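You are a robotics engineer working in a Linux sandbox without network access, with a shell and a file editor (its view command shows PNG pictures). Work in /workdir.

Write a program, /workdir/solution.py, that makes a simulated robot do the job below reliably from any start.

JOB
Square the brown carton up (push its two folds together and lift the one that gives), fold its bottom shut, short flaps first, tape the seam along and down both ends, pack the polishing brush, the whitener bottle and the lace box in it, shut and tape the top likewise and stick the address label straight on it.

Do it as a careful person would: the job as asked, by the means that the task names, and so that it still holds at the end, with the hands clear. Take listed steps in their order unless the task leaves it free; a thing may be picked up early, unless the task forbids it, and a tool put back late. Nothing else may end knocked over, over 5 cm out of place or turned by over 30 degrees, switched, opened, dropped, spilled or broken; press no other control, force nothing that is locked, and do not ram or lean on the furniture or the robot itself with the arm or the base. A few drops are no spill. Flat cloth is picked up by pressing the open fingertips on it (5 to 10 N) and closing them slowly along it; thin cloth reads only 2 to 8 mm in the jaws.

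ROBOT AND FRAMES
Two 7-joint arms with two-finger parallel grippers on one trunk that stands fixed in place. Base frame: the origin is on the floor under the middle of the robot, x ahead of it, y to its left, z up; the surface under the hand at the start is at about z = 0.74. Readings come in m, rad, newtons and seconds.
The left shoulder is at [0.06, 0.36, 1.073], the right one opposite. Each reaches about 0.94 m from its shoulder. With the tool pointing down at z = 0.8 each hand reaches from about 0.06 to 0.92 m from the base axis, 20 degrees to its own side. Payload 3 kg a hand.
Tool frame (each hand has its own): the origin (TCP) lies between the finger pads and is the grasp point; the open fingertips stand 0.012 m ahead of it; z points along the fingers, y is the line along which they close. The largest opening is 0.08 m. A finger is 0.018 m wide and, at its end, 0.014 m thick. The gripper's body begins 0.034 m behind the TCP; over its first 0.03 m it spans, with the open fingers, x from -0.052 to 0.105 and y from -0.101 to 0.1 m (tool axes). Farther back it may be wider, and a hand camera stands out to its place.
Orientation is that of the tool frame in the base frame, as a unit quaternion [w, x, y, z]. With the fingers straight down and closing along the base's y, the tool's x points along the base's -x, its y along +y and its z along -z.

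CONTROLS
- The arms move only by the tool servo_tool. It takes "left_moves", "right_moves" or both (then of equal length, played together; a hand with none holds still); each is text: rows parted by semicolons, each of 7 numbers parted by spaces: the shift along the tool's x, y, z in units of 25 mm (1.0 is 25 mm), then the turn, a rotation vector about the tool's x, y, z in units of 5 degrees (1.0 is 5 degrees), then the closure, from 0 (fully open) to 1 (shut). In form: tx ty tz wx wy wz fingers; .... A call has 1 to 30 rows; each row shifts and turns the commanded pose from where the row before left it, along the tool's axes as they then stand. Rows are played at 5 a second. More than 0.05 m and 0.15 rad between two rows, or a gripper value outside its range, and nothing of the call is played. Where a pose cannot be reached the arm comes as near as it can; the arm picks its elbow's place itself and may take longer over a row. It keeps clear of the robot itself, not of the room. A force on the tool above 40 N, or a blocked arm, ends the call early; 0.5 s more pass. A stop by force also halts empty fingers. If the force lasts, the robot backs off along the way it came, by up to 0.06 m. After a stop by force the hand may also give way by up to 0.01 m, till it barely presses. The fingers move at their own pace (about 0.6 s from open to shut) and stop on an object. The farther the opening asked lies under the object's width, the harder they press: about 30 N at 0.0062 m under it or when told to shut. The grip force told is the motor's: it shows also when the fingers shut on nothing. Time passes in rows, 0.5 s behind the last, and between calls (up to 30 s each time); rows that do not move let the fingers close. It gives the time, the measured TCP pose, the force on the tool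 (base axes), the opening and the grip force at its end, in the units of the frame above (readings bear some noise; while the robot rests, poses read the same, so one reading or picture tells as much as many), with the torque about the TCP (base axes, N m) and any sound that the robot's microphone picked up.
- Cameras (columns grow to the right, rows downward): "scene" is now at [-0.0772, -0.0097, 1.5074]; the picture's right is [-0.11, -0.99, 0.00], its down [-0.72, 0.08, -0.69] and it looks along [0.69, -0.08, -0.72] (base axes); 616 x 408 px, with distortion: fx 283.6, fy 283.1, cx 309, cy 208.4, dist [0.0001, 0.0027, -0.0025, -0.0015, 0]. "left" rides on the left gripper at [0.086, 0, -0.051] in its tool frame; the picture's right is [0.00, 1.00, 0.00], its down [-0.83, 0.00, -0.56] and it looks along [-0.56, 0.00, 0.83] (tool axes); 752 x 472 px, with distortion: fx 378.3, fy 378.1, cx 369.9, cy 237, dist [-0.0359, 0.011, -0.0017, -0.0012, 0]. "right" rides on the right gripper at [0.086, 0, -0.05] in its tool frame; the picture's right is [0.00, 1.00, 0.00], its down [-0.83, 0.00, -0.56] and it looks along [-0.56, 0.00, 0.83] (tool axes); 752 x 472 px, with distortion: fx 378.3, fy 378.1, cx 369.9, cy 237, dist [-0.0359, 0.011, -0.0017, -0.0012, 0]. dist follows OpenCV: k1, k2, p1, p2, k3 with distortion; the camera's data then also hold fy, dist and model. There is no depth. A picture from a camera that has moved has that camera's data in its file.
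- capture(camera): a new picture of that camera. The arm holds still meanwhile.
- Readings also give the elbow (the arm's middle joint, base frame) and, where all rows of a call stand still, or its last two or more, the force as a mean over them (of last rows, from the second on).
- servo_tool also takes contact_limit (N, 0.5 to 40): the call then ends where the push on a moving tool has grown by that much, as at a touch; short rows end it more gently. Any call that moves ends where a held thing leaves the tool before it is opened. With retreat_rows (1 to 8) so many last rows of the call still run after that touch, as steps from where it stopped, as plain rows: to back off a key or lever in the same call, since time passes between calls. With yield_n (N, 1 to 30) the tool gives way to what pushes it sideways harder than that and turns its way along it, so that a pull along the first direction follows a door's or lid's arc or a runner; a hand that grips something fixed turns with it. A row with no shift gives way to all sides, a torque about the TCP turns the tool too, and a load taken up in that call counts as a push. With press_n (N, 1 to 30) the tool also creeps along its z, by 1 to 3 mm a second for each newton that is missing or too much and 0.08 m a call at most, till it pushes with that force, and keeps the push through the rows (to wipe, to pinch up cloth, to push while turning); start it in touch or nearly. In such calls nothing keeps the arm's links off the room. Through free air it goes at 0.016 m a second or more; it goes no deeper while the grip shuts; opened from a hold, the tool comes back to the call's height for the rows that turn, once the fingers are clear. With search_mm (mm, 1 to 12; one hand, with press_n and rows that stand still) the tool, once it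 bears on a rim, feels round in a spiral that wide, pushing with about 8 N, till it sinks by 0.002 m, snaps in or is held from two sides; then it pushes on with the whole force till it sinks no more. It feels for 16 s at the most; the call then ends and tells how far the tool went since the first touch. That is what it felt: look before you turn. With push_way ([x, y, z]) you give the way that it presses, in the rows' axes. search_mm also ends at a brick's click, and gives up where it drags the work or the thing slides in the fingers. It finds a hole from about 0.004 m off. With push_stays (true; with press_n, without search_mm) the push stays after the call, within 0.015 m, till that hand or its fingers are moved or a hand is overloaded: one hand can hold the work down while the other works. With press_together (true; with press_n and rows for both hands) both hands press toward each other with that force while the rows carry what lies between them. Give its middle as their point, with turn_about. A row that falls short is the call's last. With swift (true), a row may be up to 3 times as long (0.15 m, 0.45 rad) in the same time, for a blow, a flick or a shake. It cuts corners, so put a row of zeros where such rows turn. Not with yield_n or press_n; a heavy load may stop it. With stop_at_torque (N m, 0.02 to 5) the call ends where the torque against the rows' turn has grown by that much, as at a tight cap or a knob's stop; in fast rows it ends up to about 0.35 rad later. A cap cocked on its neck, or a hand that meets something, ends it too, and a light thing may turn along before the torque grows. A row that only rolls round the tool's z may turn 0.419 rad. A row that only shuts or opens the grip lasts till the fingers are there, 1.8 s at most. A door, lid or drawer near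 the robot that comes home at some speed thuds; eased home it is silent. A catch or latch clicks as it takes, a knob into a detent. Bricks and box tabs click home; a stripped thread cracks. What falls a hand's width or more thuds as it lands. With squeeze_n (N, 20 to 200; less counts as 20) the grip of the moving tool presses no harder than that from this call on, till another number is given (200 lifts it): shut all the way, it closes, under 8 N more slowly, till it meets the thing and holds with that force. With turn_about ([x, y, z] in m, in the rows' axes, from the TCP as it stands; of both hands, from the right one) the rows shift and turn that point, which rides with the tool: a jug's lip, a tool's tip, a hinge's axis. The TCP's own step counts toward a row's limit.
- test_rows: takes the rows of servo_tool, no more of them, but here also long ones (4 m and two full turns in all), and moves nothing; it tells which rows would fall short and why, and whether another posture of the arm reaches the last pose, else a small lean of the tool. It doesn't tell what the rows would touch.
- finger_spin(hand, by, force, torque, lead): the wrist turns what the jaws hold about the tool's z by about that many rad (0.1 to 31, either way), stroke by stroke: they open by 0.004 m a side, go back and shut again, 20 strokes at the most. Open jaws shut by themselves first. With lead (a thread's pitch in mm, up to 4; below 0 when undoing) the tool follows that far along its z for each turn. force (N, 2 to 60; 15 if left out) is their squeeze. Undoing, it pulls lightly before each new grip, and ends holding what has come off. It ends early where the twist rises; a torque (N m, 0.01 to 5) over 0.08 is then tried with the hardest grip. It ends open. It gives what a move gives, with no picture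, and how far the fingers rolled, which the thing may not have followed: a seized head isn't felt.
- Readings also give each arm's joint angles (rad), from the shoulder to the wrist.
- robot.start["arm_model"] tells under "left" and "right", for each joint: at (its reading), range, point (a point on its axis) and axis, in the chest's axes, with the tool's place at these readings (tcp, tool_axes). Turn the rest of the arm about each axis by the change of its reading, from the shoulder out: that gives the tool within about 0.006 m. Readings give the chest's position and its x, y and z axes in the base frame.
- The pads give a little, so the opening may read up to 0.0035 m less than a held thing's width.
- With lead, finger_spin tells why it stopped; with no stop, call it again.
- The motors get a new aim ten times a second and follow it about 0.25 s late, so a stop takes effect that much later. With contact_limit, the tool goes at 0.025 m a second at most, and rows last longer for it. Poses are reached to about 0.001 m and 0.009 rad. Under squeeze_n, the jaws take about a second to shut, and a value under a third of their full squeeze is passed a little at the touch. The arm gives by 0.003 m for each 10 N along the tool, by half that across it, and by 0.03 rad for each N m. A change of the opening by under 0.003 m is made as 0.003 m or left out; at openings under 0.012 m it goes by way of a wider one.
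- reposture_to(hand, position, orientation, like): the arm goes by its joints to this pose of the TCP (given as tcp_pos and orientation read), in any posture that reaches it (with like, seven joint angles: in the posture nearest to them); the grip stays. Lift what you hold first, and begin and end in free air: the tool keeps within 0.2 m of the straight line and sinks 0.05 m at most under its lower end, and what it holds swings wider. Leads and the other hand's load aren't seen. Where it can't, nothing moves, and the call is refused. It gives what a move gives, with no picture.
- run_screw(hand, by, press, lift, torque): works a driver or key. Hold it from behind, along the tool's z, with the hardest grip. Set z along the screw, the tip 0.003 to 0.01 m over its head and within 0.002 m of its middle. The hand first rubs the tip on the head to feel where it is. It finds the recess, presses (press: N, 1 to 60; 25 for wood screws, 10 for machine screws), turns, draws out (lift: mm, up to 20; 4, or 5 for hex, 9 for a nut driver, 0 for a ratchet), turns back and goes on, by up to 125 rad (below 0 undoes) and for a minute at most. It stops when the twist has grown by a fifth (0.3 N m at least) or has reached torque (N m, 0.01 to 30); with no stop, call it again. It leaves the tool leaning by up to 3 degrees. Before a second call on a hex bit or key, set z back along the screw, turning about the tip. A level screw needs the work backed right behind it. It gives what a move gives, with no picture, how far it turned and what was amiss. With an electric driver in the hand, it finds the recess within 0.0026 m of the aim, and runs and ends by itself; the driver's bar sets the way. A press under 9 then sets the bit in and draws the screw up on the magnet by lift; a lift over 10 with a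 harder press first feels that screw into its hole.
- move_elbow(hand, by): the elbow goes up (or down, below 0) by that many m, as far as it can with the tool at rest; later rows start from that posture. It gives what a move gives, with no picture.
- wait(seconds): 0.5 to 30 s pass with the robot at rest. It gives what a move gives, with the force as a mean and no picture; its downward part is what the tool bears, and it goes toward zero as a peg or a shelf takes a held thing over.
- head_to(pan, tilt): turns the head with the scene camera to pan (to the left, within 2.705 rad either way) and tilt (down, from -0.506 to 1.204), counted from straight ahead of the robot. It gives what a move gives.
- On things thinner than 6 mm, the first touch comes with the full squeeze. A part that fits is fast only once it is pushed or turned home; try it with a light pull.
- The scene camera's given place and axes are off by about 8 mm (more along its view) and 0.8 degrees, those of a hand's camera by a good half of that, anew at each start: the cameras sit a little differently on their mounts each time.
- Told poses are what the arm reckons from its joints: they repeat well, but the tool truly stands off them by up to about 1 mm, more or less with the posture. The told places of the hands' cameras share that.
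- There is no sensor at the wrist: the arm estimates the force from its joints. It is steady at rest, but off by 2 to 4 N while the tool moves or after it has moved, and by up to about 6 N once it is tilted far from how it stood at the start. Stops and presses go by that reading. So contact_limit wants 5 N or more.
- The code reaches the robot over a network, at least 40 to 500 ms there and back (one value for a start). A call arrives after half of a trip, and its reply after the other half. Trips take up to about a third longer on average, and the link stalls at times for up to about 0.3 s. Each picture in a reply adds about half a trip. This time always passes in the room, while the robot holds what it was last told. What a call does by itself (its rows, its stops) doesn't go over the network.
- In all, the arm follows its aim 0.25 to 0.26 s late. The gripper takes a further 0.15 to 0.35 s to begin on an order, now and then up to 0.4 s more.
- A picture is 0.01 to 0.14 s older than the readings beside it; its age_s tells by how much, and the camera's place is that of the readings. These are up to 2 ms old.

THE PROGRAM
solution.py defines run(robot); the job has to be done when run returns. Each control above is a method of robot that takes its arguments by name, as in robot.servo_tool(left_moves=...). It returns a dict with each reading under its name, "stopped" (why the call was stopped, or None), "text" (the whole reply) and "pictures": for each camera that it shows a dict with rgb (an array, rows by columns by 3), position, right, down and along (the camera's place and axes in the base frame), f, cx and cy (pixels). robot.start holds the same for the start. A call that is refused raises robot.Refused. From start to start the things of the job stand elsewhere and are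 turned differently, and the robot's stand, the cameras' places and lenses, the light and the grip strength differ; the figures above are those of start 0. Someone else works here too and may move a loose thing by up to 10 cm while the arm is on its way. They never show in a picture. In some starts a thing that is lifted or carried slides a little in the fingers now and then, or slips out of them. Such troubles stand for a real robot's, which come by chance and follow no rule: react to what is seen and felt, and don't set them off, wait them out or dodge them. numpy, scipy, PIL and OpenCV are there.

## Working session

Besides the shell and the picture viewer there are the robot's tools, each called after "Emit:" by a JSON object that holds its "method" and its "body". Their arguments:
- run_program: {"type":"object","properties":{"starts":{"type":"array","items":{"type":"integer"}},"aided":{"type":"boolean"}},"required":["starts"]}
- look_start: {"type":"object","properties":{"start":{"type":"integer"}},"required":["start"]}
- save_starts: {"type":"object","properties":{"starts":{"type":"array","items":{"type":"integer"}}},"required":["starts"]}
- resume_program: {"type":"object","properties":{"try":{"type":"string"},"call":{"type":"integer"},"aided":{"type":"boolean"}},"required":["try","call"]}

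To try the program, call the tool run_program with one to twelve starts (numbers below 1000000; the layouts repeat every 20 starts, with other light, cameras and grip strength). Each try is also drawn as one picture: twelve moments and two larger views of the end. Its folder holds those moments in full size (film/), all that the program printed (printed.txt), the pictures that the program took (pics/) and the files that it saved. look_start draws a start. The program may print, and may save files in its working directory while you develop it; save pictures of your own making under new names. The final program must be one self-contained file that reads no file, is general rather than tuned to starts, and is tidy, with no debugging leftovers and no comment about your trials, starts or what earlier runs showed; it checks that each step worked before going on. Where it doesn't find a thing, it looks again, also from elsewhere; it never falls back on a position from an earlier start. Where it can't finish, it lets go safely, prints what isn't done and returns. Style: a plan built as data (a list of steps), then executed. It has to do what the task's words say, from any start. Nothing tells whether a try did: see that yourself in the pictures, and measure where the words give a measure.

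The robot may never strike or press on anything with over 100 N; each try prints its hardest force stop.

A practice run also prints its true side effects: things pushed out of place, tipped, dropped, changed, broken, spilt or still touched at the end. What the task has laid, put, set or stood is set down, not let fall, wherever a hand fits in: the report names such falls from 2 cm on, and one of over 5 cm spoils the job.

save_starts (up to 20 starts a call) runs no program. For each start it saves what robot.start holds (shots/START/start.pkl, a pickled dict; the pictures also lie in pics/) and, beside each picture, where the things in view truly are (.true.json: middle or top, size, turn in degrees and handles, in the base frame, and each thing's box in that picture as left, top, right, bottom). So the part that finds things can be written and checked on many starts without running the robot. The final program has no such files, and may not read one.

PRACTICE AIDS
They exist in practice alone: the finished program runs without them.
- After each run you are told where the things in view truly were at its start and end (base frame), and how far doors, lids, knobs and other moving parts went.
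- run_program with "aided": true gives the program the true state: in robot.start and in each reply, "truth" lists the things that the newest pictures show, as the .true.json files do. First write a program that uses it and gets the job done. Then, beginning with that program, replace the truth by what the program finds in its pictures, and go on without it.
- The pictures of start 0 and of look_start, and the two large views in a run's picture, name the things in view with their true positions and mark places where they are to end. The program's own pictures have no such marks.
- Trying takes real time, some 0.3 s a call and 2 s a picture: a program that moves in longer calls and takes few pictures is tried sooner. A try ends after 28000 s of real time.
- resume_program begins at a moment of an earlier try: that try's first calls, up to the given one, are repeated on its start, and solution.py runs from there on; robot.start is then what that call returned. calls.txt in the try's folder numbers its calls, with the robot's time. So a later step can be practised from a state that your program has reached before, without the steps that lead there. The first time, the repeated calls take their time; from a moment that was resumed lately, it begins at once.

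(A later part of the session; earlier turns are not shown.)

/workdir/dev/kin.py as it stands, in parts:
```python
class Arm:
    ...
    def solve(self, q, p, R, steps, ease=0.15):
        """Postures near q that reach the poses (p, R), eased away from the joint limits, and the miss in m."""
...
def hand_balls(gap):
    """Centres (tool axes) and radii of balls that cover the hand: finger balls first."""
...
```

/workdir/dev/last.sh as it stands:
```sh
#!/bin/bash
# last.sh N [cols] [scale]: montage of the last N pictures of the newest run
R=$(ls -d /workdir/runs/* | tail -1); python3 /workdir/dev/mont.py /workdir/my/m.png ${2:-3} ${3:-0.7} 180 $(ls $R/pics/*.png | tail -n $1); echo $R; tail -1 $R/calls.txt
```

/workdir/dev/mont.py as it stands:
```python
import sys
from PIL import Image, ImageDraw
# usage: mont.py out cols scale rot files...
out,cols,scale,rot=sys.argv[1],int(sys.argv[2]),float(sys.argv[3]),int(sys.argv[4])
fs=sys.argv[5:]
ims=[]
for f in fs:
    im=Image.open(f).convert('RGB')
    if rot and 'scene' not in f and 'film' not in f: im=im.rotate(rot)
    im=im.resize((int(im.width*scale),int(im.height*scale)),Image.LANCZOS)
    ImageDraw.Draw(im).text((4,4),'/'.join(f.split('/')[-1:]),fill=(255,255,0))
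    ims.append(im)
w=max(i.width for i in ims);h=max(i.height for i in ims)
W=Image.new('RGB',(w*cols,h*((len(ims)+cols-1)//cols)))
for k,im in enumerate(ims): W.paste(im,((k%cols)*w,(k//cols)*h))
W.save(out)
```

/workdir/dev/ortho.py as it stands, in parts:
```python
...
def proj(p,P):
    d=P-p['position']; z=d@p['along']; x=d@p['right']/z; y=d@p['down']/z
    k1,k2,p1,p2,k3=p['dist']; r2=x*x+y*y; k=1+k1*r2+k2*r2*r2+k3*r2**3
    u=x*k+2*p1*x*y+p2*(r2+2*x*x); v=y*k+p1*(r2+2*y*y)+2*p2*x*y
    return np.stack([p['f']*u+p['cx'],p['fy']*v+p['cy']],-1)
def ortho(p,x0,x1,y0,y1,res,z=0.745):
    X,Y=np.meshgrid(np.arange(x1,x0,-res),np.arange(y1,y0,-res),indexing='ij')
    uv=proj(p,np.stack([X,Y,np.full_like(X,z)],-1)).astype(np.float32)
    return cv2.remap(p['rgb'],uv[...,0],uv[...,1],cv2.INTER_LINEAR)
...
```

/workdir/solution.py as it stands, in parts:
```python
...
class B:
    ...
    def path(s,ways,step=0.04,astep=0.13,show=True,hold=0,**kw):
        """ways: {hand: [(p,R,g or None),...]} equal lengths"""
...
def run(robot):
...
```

Emit:
{"method": "resume_program", "body": {"try": "009_start1", "call": 12, "aided": true}}

```text
start 1: the program ran to its end; ended at 55 s after 14 calls; force stops 0; side effects: none; picture: runs/010_start1/film.png
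truly, at the start (base frame, m): brown carton middle [0.48, -0.065, 0.742], turned -90.0 degrees; polishing brush middle [0.415, 0.125, 0.759], turned 0.0 degrees; brown carton inside top [0.435, -0.065, 0.828], turned -90.0 degrees; whitener bottle middle [0.387, 0.207, 0.775], turned 10.0 degrees; lace box middle [0.353, 0.321, 0.755], turned 67.0 degrees; address label middle [0.59, 0.18, 0.815], turned -90.0 degrees; brown carton back top flap middle [0.574, -0.235, 0.752], turned to 0.0 degrees (shut 90.0, open 0.0); steel rod middle [0.505, 0.452, 0.762], turned 0.0 degrees; brown carton back wall middle [0.48, -0.235, 0.752], turned to 178.0 degrees (shut 90.0, open 0.0); steel rod middle [0.505, 0.486, 0.762], turned 0.0 degrees; label feeder middle [0.616, 0.18, 0.777], turned -90.0 degrees; steel rod middle [0.505, 0.52, 0.762], turned 0.0 degrees; brown carton back bottom flap middle [0.386, -0.235, 0.752], turned to 0.0 degrees (shut 90.0, open 0.0); brown carton front top flap middle [0.574, -0.065, 0.742], turned to 0.0 degrees (shut 90.0, open 0.0); steel rod middle [0.505, 0.554, 0.762], turned 0.0 degrees; brown carton left top flap middle [0.57, -0.03, 0.749], turned to 0.0 degrees (shut 90.0, open 0.0)
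truly, at the end (base frame, m): brown carton middle [0.456, -0.088, 0.876], turned -90.0 degrees; polishing brush middle [0.415, 0.125, 0.759], turned 0.0 degrees; brown carton inside top [0.543, -0.088, 0.921], turned -90.0 degrees; whitener bottle middle [0.387, 0.207, 0.775], turned 10.0 degrees; lace box middle [0.353, 0.321, 0.755], turned 67.0 degrees; address label middle [0.59, 0.18, 0.815], turned -90.0 degrees; brown carton back bottom flap middle [0.571, -0.217, 0.97], turned to -0.6 degrees (shut 90.0, open 0.0); brown carton front bottom flap middle [0.456, -0.088, 0.97], turned to 0.0 degrees (shut 90.0, open 0.0); brown carton left bottom flap middle [0.515, -0.032, 0.966], turned to 0.0 degrees (shut 90.0, open 0.0); brown carton right bottom flap middle [0.512, -0.274, 0.966], turned to -0.0 degrees (shut 90.0, open 0.0); brown carton back wall middle [0.57, -0.217, 0.876], turned to 139.6 degrees (shut 90.0, open 0.0); brown carton left wall middle [0.515, -0.032, 0.876], turned to 40.4 degrees (shut 90.0, open 0.0); brown carton right wall middle [0.512, -0.274, 0.876], turned to 40.4 degrees (shut 90.0, open 0.0); red tape gun middle [0.504, -0.486, 0.769], turned 10.0 degrees; brown carton back top flap middle [0.57, -0.217, 0.783], turned to 0.0 degrees (shut 90.0, open 0.0); brown carton left top flap middle [0.515, -0.031, 0.787], turned to -1.3 degrees (shut 90.0, open 0.0)
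truly, parts that move: brown carton back top flap turns from 90 (shut) to 0 (open) degrees: 0 at the start, 0 to 0 on the way, 0 at the end; brown carton back wall turns from 90 (shut) to 0 (open) degrees: 178 at the start, 91 to 178 on the way, 139.6 at the end; brown carton back bottom flap turns from 90 (shut) to 0 (open) degrees: 0 at the start, -5.3 to 0 on the way, -0.6 at the end; brown carton front top flap turns from 90 (shut) to 0 (open) degrees: 0 at the start, 0 to 3 on the way, 1.3 at the end; brown carton left top flap turns from 90 (shut) to 0 (open) degrees: 0 at the start, -1.3 to 0 on the way, -1.3 at the end; brown carton left wall turns from 90 (shut) to 0 (open) degrees: 2 at the start, 2 to 89 on the way, 40.4 at the end; brown carton left bottom flap turns from 90 (shut) to 0 (open) degrees: 0 at the start, 0 to 0 on the way, 0 at the end; brown carton front bottom flap turns from 90 (shut) to 0 (open) degrees: 0 at the start, 0 to 0 on the way, 0 at the end
   T: C [0.479, -0.073, 0.742] yaw -90.0 tilt 0 in [0.435, -0.073, 0.828] LBF=0 LW=25 LTF=0 FBF=0 FTF=0 BW=155 RBF=-0 BBF=0
  l t 38.5 [ 0.3702 -0.1514  0.8182] err [1.2 0.6 0.4] 0.2 F [0.2, -0.6, 1.4] gap 0.0497 
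    [-2.3, -1.3, 0.0] [-1.6, 0.8, 0.4] [34.0] [0.501, -0.083, 0.807] -86.0 29  
   T: C [0.501, -0.083, 0.807] yaw -86.0 tilt 29 in [0.504, -0.082, 0.905] BBF=-0 LBF=0 FBF=0 BW=146 RBF=-0 LW=34 BTF=0 LTF=0 FTF=1 RW=34
  l t 45.1 [ 0.4468 -0.1521  0.9507] err [ 1.3 -0.1  0.5] 0.3 F [-0.7, -0.8, 1.9] gap 0.0033 
    [-0.7, -0.8, 1.9] [-2.0, 0.9, 0.4] [25.2] [0.496, -0.068, 0.817] -88.0 34 BBF=-5 FTF=3 
    [-0.5, 0.0, -2.1] [-3.0, 0.6, -0.3] [41.2] [0.45, -0.094, 0.888] -90.0 87 BBF=-2 LTF=-1 FTF=1 
   T: C [0.449, -0.094, 0.889] yaw -90.0 tilt 87 in [0.534, -0.096, 0.938] BBF=-2 LBF=0 FBF=0 BW=139 RBF=-0 LW=41 RW=41 BTF=0 LTF=-1 FTF=1
  l t 50.9 [ 0.5639 -0.1518  1.0029] err [1.9 0.2 1.9] 0.4 F [0.0, 1.7, 2.5] gap 0.0033 
    [0.0, 1.7, 2.5] [-2.9, 0.7, 0.1] [41.1] [0.45, -0.094, 0.881] -90.0 88 BBF=-2 LTF=-1 FTF=1 
  l t 52.8 [ 0.5638 -0.1522  1.0028] err [ 1.8 -0.2  1.8] 0.4 F [-0.2, -0.2, 0.0] gap 0.0484 
    [-0.2, -0.2, 0.0] [-2.8, 0.9, -0.1] [40.4] [0.456, -0.088, 0.876] -90.0 90 FTF=1 
  l t 54.4 [ 0.5637 -0.1516  1.1011] err [1.7 0.4 0.1] 0.2 F [0.5, 0.0, -0.8] gap 0.0484 
   T: C [0.456, -0.088, 0.876] yaw -90.0 tilt 90 in [0.543, -0.088, 0.921] BBF=-1 FBF=0 LBF=0 RBF=-0 BW=140 LW=40 RW=40 BTF=0 LTF=-1
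```

```bash
cd /workdir; dev/last.sh 4 4 0.65
```

```text
/workdir/runs/010_start1
26 54.8 s capture
```

View /workdir/my/m.png

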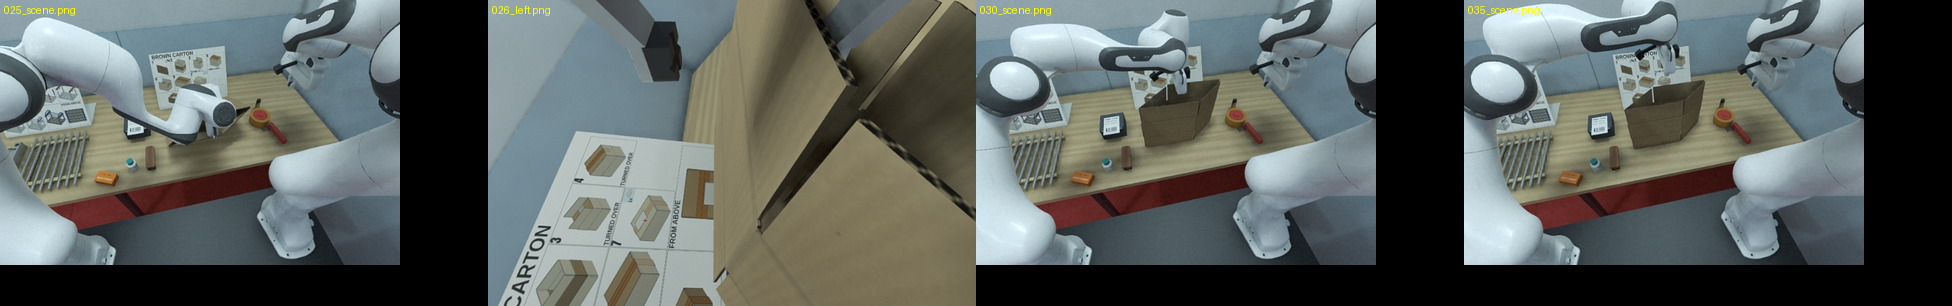

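```bash
cd /workdir
cat > dev/pic.py <<'E'
import json,numpy as np,cv2
from PIL import Image
def load(f):
    p=json.load(open(f.replace('.png','.json')))
    p={k:(np.array(v) if isinstance(v,list) else v) for k,v in p.items()}
    p['rgb']=np.array(Image.open(f).convert('RGB')); return p
def ray(p,u,v):
    K=np.array([[p['f'],0,p['cx']],[0,p['fy'],p['cy']],[0,0,1]])
    x,y=cv2.undistortPoints(np.array([[[u,v]]],float),K,p['dist'])[0,0]
    return p['along']+x*p['right']+y*p['down']
def tri(obs):
    A=np.zeros((3,3));b=np.zeros(3)
    for p,u,v in obs:
        d=ray(p,u,v); d/=np.linalg.norm(d); M=np.eye(3)-np.outer(d,d); A+=M; b+=M@p['position']
    return np.linalg.solve(A,b)
E
python3 - <<'E'
import sys; sys.path.insert(0,'dev')
from pic import *; from ortho import proj
np.set_printoptions(precision=4,suppress=True)
P={k:load(f'runs/002_start4/pics/{k}_right.png') for k in ('017','020','022','025')}
c,s=np.cos(np.radians(10)),np.sin(np.radians(10)); R=np.array([[c,-s,0],[s,c,0],[0,0,1]]); O=np.array([0.454,-0.486,0.74])
f=lambda k,u,v,du=0,dv=0:(P[k],751-(u-du),471-(v-dv))
G=lambda X:R.T@(X-O)
print('roller top',G(tri([f('017',371,50),f('020',1108,128,752),f('022',265,686,0,472),f('025',1235,661,752,472)])))
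print('hub top',G(tri([f('017',319,188),f('020',1018,372,752),f('022',535,752,0,472),f('025',1023,617,752,472)])))
print('blade tip top',G(tri([f('017',344,69),f('020',1059,162,752),f('022',289,722,0,472),f('025',1198,638,752,472)])))
ims=[]
for k,z in (('020',0.794),('017',0.787),('017',0.743)):
    res=0.0004
    X,Y=np.meshgrid(np.arange(0.17,-0.17,-res),np.arange(0.08,-0.08,-res),indexing='ij')
    uv=proj(P[k],np.stack([X,Y,np.full_like(X,z-0.74)],-1)@R.T+O).astype(np.float32)
    im=cv2.remap(P[k]['rgb'],uv[...,0],uv[...,1],cv2.INTER_CUBIC); im=np.clip(im*1.7,0,255).astype(np.uint8)
    for x in np.arange(-0.16,0.161,0.02):
        for y in np.arange(-0.08,0.081,0.02): cv2.circle(im,(int((0.08-y)/res),int((0.17-x)/res)),1 if abs(x)+abs(y)>1e-6 else 4,(0,255,255),-1)
        cv2.putText(im,'%.2f'%x,(2,int((0.17-x)/res)),0,0.4,(255,255,0))
    ims.append(im)
z=cv2.resize(np.clip(P['022']['rgb'][::-1,::-1][170:340,210:370]*2.2,0,255).astype(np.uint8),(400,425),interpolation=cv2.INTER_CUBIC)
z2=cv2.resize(np.clip(P['020']['rgb'][::-1,::-1][90:260,270:430]*2.2,0,255).astype(np.uint8),(400,425),interpolation=cv2.INTER_CUBIC)
cv2.imwrite('my/m.png',np.hstack(ims+[np.vstack([z,z2])[:ims[0].shape[0]]])[...,::-1])
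E
```

```text
roller top [ 0.1422 -0.0495  0.0527]
hub top [0.0362 0.0107 0.0552]
blade tip top [ 0.1307 -0.0245  0.0519]
```

View /workdir/my/m.png

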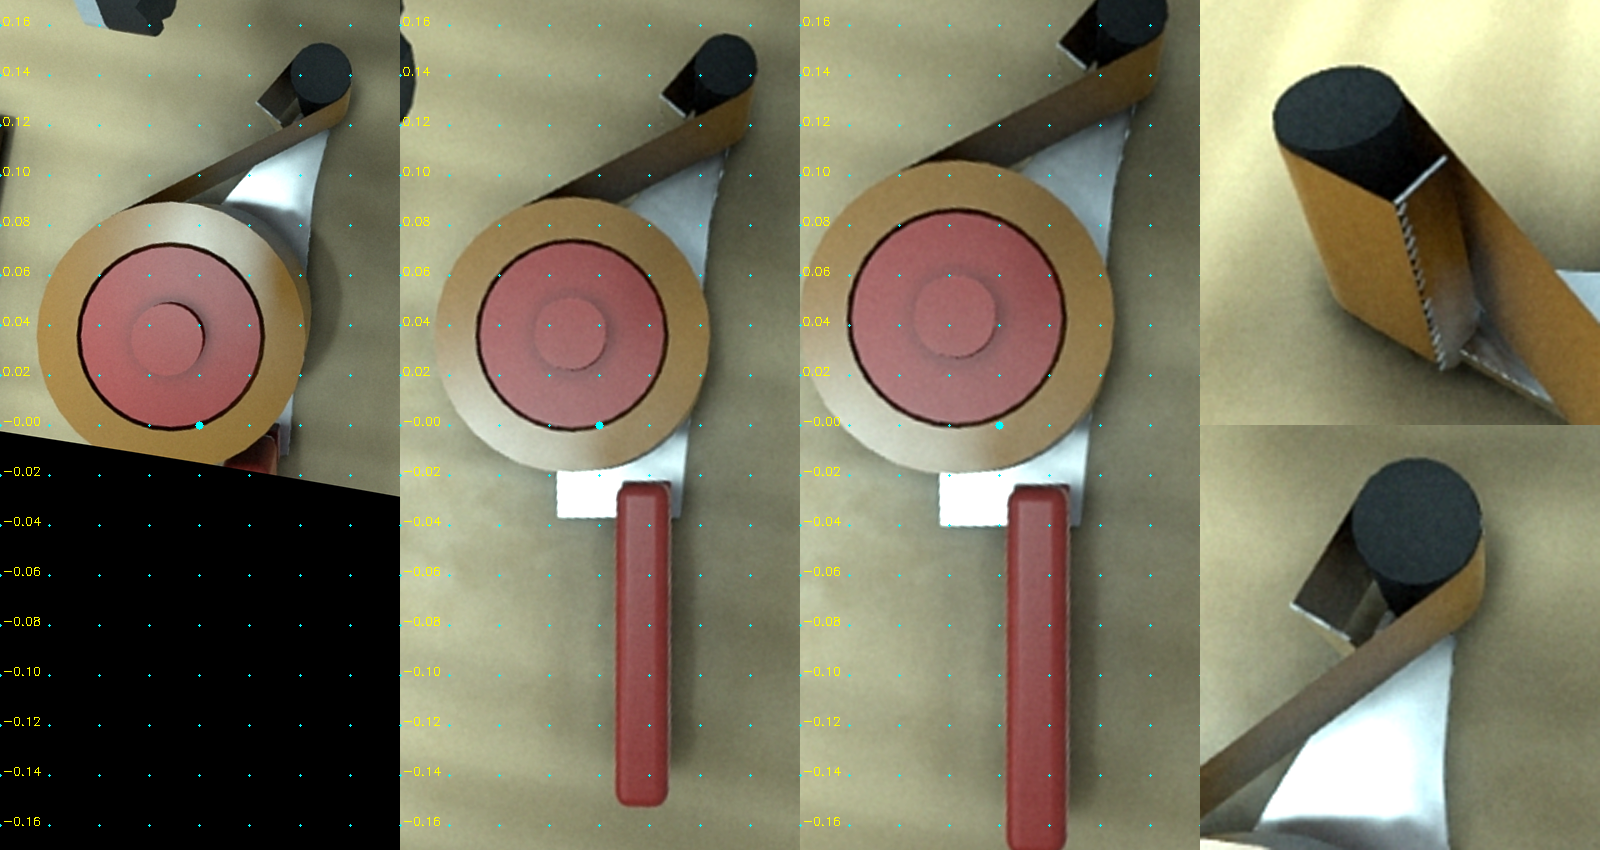

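```bash
cd /workdir && ls runs && cat dev/base1.py
```

```text
002_start4
003_start4
004_start4
005_start4
006_start4
007_start4
008_start4
009_start1
010_start1
import numpy as np, json, math
from scipy.spatial.transform import Rotation as Rot
import cv2
np.set_printoptions(precision=4,suppress=True,linewidth=200)
def qR(q): return Rot.from_quat([q[1],q[2],q[3],q[0]]).as_matrix()
def Rq(R):
    x,y,z,w=Rot.from_matrix(R).as_quat(); return [w,x,y,z]
def Rz(d): return Rot.from_euler('z',d,degrees=True).as_matrix()
def Ry(d): return Rot.from_euler('y',d,degrees=True).as_matrix()
def Rx(d): return Rot.from_euler('x',d,degrees=True).as_matrix()
DOWN=np.diag([-1.,1,-1])
V=lambda *a: np.array(a,float)
def unit(v): v=np.array(v,float); return v/np.linalg.norm(v)
def frame(z,x):
    z=unit(z); x=np.array(x,float); x=unit(x-z*(x@z)); return np.column_stack([x,np.cross(z,x),z])
sind=lambda d: math.sin(math.radians(d))
cosd=lambda d: math.cos(math.radians(d))
HANDS=('left','right')
class B:
    def __init__(s,robot):
        s.r=robot; s.last=robot.start
        if 'left_tcp_pos' not in s.last: s.last=robot.wait(seconds=0.5)
        s.g={h:(1.0 if s.last[h+'_grasp_force']>5 else max(0,min(1,1-s.last[h+'_finger_gap']/0.08))) for h in HANDS}
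        s.cmd={h:s.pose(h) for h in HANDS}
    def pose(s,h): return np.array(s.last[h+'_tcp_pos']),qR(s.last[h+'_orientation'])
    def sync(s,*hs):
        for h in hs or HANDS: s.cmd[h]=s.pose(h)
    def wait(s,t=0.5):
        s.last=s.r.wait(seconds=t); return s.last
    def rows(s,p,R,path):
        out=[]
        for q,Q,g in path:
            d=R.T@(q-p)/0.025; w=Rot.from_matrix(R.T@Q).as_rotvec()/math.radians(5)
            out.append(' '.join('%.5f'%v for v in [*d,*w,g])); p,R=q,Q
        return ';'.join(out)
    def show(s,hs,tg=None):
        for h in hs:
            p,R=s.pose(h); e=''
            if tg: e='err %s %.1f'%(((p-tg[h][0])*1000).round(1),np.degrees(Rot.from_matrix(R.T@tg[h][1]).magnitude()))
            print(' ',h[0],'t',s.last['time_s'],p.round(4),e,'F',s.last[h+'_contact_force'],'gap',s.last[h+'_finger_gap'],(s.last['stopped'] or '')[:90],*[f'{k}={v}' for k,v in s.last.items() if 'sound' in k or 'heard' in k])
    def path(s,ways,step=0.04,astep=0.13,show=True,hold=0,**kw):
        """ways: {hand: [(p,R,g or None),...]} equal lengths"""
        hs=list(ways); cur={h:s.cmd[h] for h in hs}; P={h:[] for h in hs}
        for k in range(len(ways[hs[0]])):
            n=1; seg={}
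            for h in hs:
                w=ways[h][k]; q=np.array(w[0],float) if w[0] is not None else cur[h][0]; Q=w[1] if len(w)>1 and w[1] is not None else cur[h][1]
                if len(w)>2 and w[2] is not None: s.g[h]=w[2]
                p,R=cur[h]; rv=Rot.from_matrix(R.T@Q).as_rotvec(); seg[h]=(p,R,q,rv); cur[h]=(q,Q)
                n=max(n,math.ceil(np.linalg.norm(q-p)/step-1e-6),math.ceil(np.linalg.norm(rv)/astep-1e-6))
            for h in hs:
                p,R,q,rv=seg[h]
                P[h]+=[(p+(q-p)*i/n,R@Rot.from_rotvec(rv*i/n).as_matrix(),s.g[h]) for i in range(1,n+1)]
        for h in hs: P[h]+=[P[h][-1]]*hold
        N=len(P[hs[0]])
        for k in range(0,N,30):
            s.last=s.r.servo_tool(**{h+'_moves':s.rows(*s.cmd[h],P[h][k:k+30]) for h in hs},**kw)
            for h in hs: s.cmd[h]=P[h][min(N,k+30)-1][:2]
            if s.last['stopped'] or 'press_n' in kw or 'yield_n' in kw: s.sync(*hs)
            if s.last['stopped']: break
        if show: s.show(hs,cur)
        return s.last
    def move(s,h,q=None,Q=None,g=None,**kw): return s.path({h:[(q,Q,g)]},**kw)
    def rel(s,h,d,**kw): return s.move(h,s.cmd[h][0]+np.array(d),**kw)
    def both(s,l,r,**kw): return s.path({'left':[l],'right':[r]},**kw)
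    def look(s,h,target,dirv,dist,roll=0):
        a=unit(dirv)
        yaw=math.degrees(math.atan2(a[1],a[0])) if np.hypot(a[0],a[1])>1e-6 else roll
        el=math.degrees(math.acos(-a[2]))
        R=Rz(yaw)@Ry(-(el-34))@DOWN
        c=np.array(target)-a*dist
        s.move(h,c-R@V(0.086,0,-0.051),R)
        return s.r.capture(camera=h)
    def snap(s,*cams,show=True):
        T={}
        for c in cams or ['scene']:
            r=s.r.capture(camera=c)
            for t in r.get('truth',[]): T[t['name']]=t
        if show: s.tr(T.values())
        return T
    def tr(s,T=None):
        T=s.last.get('truth',[]) if T is None else T
        o=[]
        for t in T:
            n=t['name']
            if n=='brown carton': o.insert(0,f"C {t['centre']} yaw {t.get('yaw')} tilt {t.get('tilt')}")
            elif n=='brown carton inside': o.append(f"in {t.get('top')}")
            elif n.startswith('brown carton'): o.append(''.join(w[0] for w in n.split()[2:]).upper()+f"={t['now']:.0f}")
            elif 'tape' in n and 'gun' not in n: o.append(str({k:v for k,v in t.items() if k not in('box',)}))
        print('   T:',' '.join(o))
def cst(b):
    T={t['name']:t for t in b.last['truth']}
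    c=T.get('brown carton',{})
    w=[T[k]['now'] for k in ('brown carton left wall','brown carton right wall') if k in T]
    print('   ',b.last['left_contact_force'],b.last['right_contact_force'],w[:1],c.get('centre'),c.get('yaw'),c.get('tilt'),' '.join(''.join(w[0] for w in n.split()[2:]).upper()+f"={t['now']:.0f}" for n,t in T.items() if 'flap' in n and abs(t['now'])>0.9),(b.last['stopped'] or '')[:80])
```

```bash
cd /workdir && cat dev/kin.py && sed -n '/^def run/,$p' runs/009_start1/solution.py && sed -n '/^def run/,$p' runs/010_start1/solution.py
```

```text
class Arm:
    """Batched kinematics and a ball model of one arm, in the base frame."""

    def __init__(self, model, chest):
        self.at = np.array(model["at"])
        self.low, self.high = np.array(model["range"]).T
        self.axis = np.array([unit(a) for a in model["axis"]])
        self.point = np.array(model["point"]) + chest
        self.tcp = np.array(model["tcp"]) + chest
        self.tool = Rot.from_matrix(np.array(model["tool_axes"]).T).as_matrix()
        self.cross = np.array([np.cross(np.eye(3), a) for a in self.axis])
        self.cross2 = self.cross @ self.cross
        self.inward = -np.sign(self.point[0, 1])

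    def forward(self, q):
        """Joint points, joint axes, TCP and tool axes for postures q (n x 7)."""
        d = q - self.at
        R = np.broadcast_to(np.eye(3), (len(q), 3, 3))
        t = np.zeros((len(q), 3))
        points, axes = [], []
        for i in range(7):
            here = R @ self.point[i] + t
            points.append(here)
            axes.append(R @ self.axis[i])
            s, c = np.sin(d[:, i, None, None]), np.cos(d[:, i, None, None])
            R = R @ (np.eye(3) + s * self.cross[i] + (1 - c) * self.cross2[i])
            t = here - R @ self.point[i]
        return np.stack(points, 1), np.stack(axes, 1), R @ self.tcp + t, R @ self.tool

    def solve(self, q, p, R, steps, ease=0.15):
        """Postures near q that reach the poses (p, R), eased away from the joint limits, and the miss in m."""
        mid, half = (self.low + self.high) / 2, (self.high - self.low) / 2
        for k in range(steps + 1):
            points, axes, tcp, tool = self.forward(q)
            err = np.hstack([p - tcp, 0.3 * Rot.from_matrix(R @ tool.transpose(0, 2, 1)).as_rotvec()])
            if k == steps:
                return q, np.linalg.norm(err, axis=1)
            J = np.concatenate([np.cross(axes, tcp[:, None] - points), 0.3 * axes], 2)
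            u = (q - mid) / half
            free = -ease * (k < steps - 2) * (0.5 * u + 2 * u ** 7)
            weight = np.where(np.abs(u) > 0.999, 0.02, 1.0)[:, :, None] * J
            rest = err - np.einsum("nij,ni->nj", J, free)
            x = np.linalg.solve(J.transpose(0, 2, 1) @ weight + 2e-4 * np.eye(6), rest[..., None])
            dq = (weight @ x)[..., 0] + free
            dq /= np.maximum(1, np.abs(dq).max(1, keepdims=True) / 0.5)
            q = np.clip(q + dq, self.low, self.high)

    def margin(self, q):
        return np.minimum(q - self.low, self.high - q).min(-1)

    def balls(self, q):
        """Centres (n x m x 3) and radii of balls that cover the arm up to the wrist."""
        P, A, _, _ = self.forward(q)
        up = np.array([0, 0, 1.0])
        along = A[:, 4] * np.sign(np.sum(A[:, 4] * (P[:, 4] - P[:, 3]), 1))[:, None]
        out = [(P[:, 0] - k * up, 0.072) for k in (0.1, 0.2, 0.3)]
        out += [(P[:, 1] + k * A[:, 1], 0.068) for k in (-0.055, 0.055)]
        out += [(P[:, 1] + k * (P[:, 2] - P[:, 1]), 0.064) for k in (0.3, 0.55, 0.8)]
        out += [(P[:, 3] + k * A[:, 3], 0.064) for k in (-0.05, 0.05)]
        out += [(P[:, 4] - k * along, 0.06) for k in (0.3, 0.23)]
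        out += [(P[:, 4] - k * along + 0.075 * self.inward * A[:, 5], 0.04) for k in (0.16, 0.1, 0.05)]
        out += [(P[:, 4] + k * self.inward * A[:, 5], 0.055) for k in (0.0, 0.07)]
        return np.stack([c for c, _ in out], 1), np.array([r for _, r in out])


def hand_balls(gap):
    """Centres (tool axes) and radii of balls that cover the hand: finger balls first."""
    out = []
    for s in (-1, 1):
        out += [((0, s * (gap / 2 + 0.007), 0.004), 0.009), ((0, s * (gap / 2 + 0.011), -0.009), 0.010),
                ((0, s * (gap / 2 + 0.017), -0.023), 0.012)]
    out += [((0, y, -0.054), 0.022) for y in np.linspace(-0.082, 0.082, 9)]
    out += [((0, y, -0.08), 0.028) for y in np.linspace(-0.076, 0.076, 5)]
    out += [((-0.041, y, z), 0.014) for y in (-0.008, 0.008) for z in (-0.055, -0.072)]
    out += [((0.093, 0, -0.06), 0.022), ((0.06, 0, -0.075), 0.012)]
    out += [((0, 0, z), 0.048) for z in (-0.125, -0.165, -0.205, -0.24)]
    out += [((0, y, -0.12), 0.028) for y in (-0.065, 0.065)]
    return np.array([c for c, _ in out], float), np.array([r for _, r in out])
def run(robot):
    b=B(robot)
    robot.head_to(pan=-0.2,tilt=0.9)
    x=0.48; yA=0.055
    def P(h,y,z,lean):
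        s=1 if h=='left' else -1
        R=frame([0,-s*sind(lean),-cosd(lean)],[0,1,0])
        return V(x,y,z)-R@V(-s*0.009,0,0.012),R,1
    ll,zl,lr=6,0.7432,8
    b.both(P('left',yA+0.007,0.9,ll),P('right',yA-0.417,0.9,lr),show=False)
    b.both(P('left',yA+0.007,zl,ll),P('right',yA-0.417,0.749,lr),show=False); b.snap(show=False)
    def st(th):
        d=np.interp(th,[2,10,30],[0.007,0.005,0.001]); a=yA-np.interp(th,[2,90],[0,0.03])
        t=0.0035
        y1=a+t*sind(th)
        zb=0.057*cosd(ll)+0.043*sind(ll); lat=0.043*cosd(ll)-0.057*sind(ll)
        y2=a+t/sind(th)-zb/math.tan(math.radians(th))+lat
        return P('left',max(y1,y2)-d,zl,ll),P('right',a-0.24-0.17*cosd(th)+d,0.743+0.17*sind(th),lr)
    b.both(*st(2),hold=2,step=0.002,show=False); cst(b)
    for a0,a1 in ((2,8),(8,30),(30,60),(60,90),(90,25)):
        W=[st(a) for a in np.linspace(a0,a1,12)[1:]]
        b.path({'left':[w[0] for w in W],'right':[w[1] for w in W]},hold=2,show=False); cst(b)
        if b.last['stopped']: return
    b.both((b.cmd['left'][0]+V(0,0.01,0),),(b.cmd['right'][0]+V(0,-0.02,0),),show=False)
    b.both(([0.4,0.1,1.0],),([0.45,-0.5,1.05],),show=False)
    T=b.snap()
    f=T['brown carton back bottom flap']; print(f)
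    c=V(*f['centre']); e=V(c[0]-0.043,c[1]+0.06,c[2])
    RP=lambda p: frame([cosd(p),0,-sind(p)],[0,1,0])
    b.move('left',e+V(-0.06,0,0.1),RP(45),0,show=False)
    b.move('left',e+V(-0.05,0,0.02),RP(45),0,show=False)
    b.move('left',e+V(0.025,0,0.0),RP(45),0); b.snap('scene','left')
    # hook up
    piv=V(e[0]+0.274,e[1],0.74)
    def at(a): return piv+Ry(a)@(e+V(0.012,0,0)-piv)
    b.path({'left':[(at(a)+V(0,0,0.03*(1-a/45)),RP(45)) for a in range(5,46,5)]},show=False); cst(b); b.snap('scene','left')
    b.move('left',g=1); cst(b)
    b.path({'left':[(at(a)+V(-0.15*(a-45)/45,0,0.01*(a-45)/45),RP(a)) for a in range(50,91,5)]},show=False); cst(b); b.snap('scene')
    b.rel('left',[0,0,-0.01],step=0.003); cst(b)
    b.move('left',g=0.4); cst(b)
    b.rel('left',[0,0,0.1]); b.snap('scene')
def run(robot):
    b=B(robot)
    T=b.snap()
    f=T['brown carton back bottom flap']
    c=V(*f['centre']); e=V(c[0]-0.043,c[1]+0.075,c[2]-0.002)
    RP=lambda p: frame([cosd(p),0,-sind(p)],[0,1,0])
    H=lambda pt,p,gap: (pt-RP(p)@V(0,-gap/2,-0.013),RP(p),1-gap/0.08)
    b.move('left',*H(e+V(-0.06,0,0.08),40,0.05),show=False)
    b.move('left',*H(e+V(-0.04,0,-0.008),40,0.05),show=False)
    b.move('left',*H(e+V(0,0,-0.008),40,0.05))
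    piv=V(e[0]+0.274,e[1],0.74)
    def at(a): return piv+Ry(a)@(e-piv)
    b.path({'left':[H(at(a),40,0.05) for a in range(0,36,5)]},show=False); cst(b); b.snap('scene','left')
    b.path({'left':[H(at(35),40,g) for g in (0.04,0.03,0.02,0.01,0.0)]},hold=3); cst(b)
    b.path({'left':[H(at(a)+V(-0.13*(a-35)/55,0,0.01*(a-35)/55),max(a,40),0) for a in range(40,91,5)]},show=False); cst(b); b.snap('scene')
    b.rel('left',[0,0,-0.01],step=0.003); cst(b)
    b.move('left',g=0.4); cst(b)
    b.rel('left',[0,0,0.1]); b.snap('scene')
```

```bash
cd /workdir && ls runs/010_start1 runs/010_start1/film runs/010_start1/pics && tail -5 runs/010_start1/calls.txt && ls my start0 start0/pics
```

```text
runs/010_start1:
calls.txt
film
film.png
pics
printed.txt
solution.py

runs/010_start1/film:
00_0s.png
01_5s.png
02_11s.png
03_25s.png
04_32s.png
05_33s.png
06_38s.png
07_42s.png
08_48s.png
09_54s.png
10_55s.png
11_55s.png

runs/010_start1/pics:
019_scene.json
019_scene.png
025_scene.json
025_scene.png
026_left.json
026_left.png
030_scene.json
030_scene.png
035_scene.json
035_scene.png
22 48.9 s capture
23 50.9 s servo_tool
24 52.8 s servo_tool
25 54.4 s servo_tool
26 54.8 s capture
my:
m.png
m2.png
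m3.png
ortho.png
scenes0.png
scenes1.png

start0:
pics

start0/pics:
000_left.json
000_left.png
000_right.json
000_right.png
000_scene.json
000_scene.png
```

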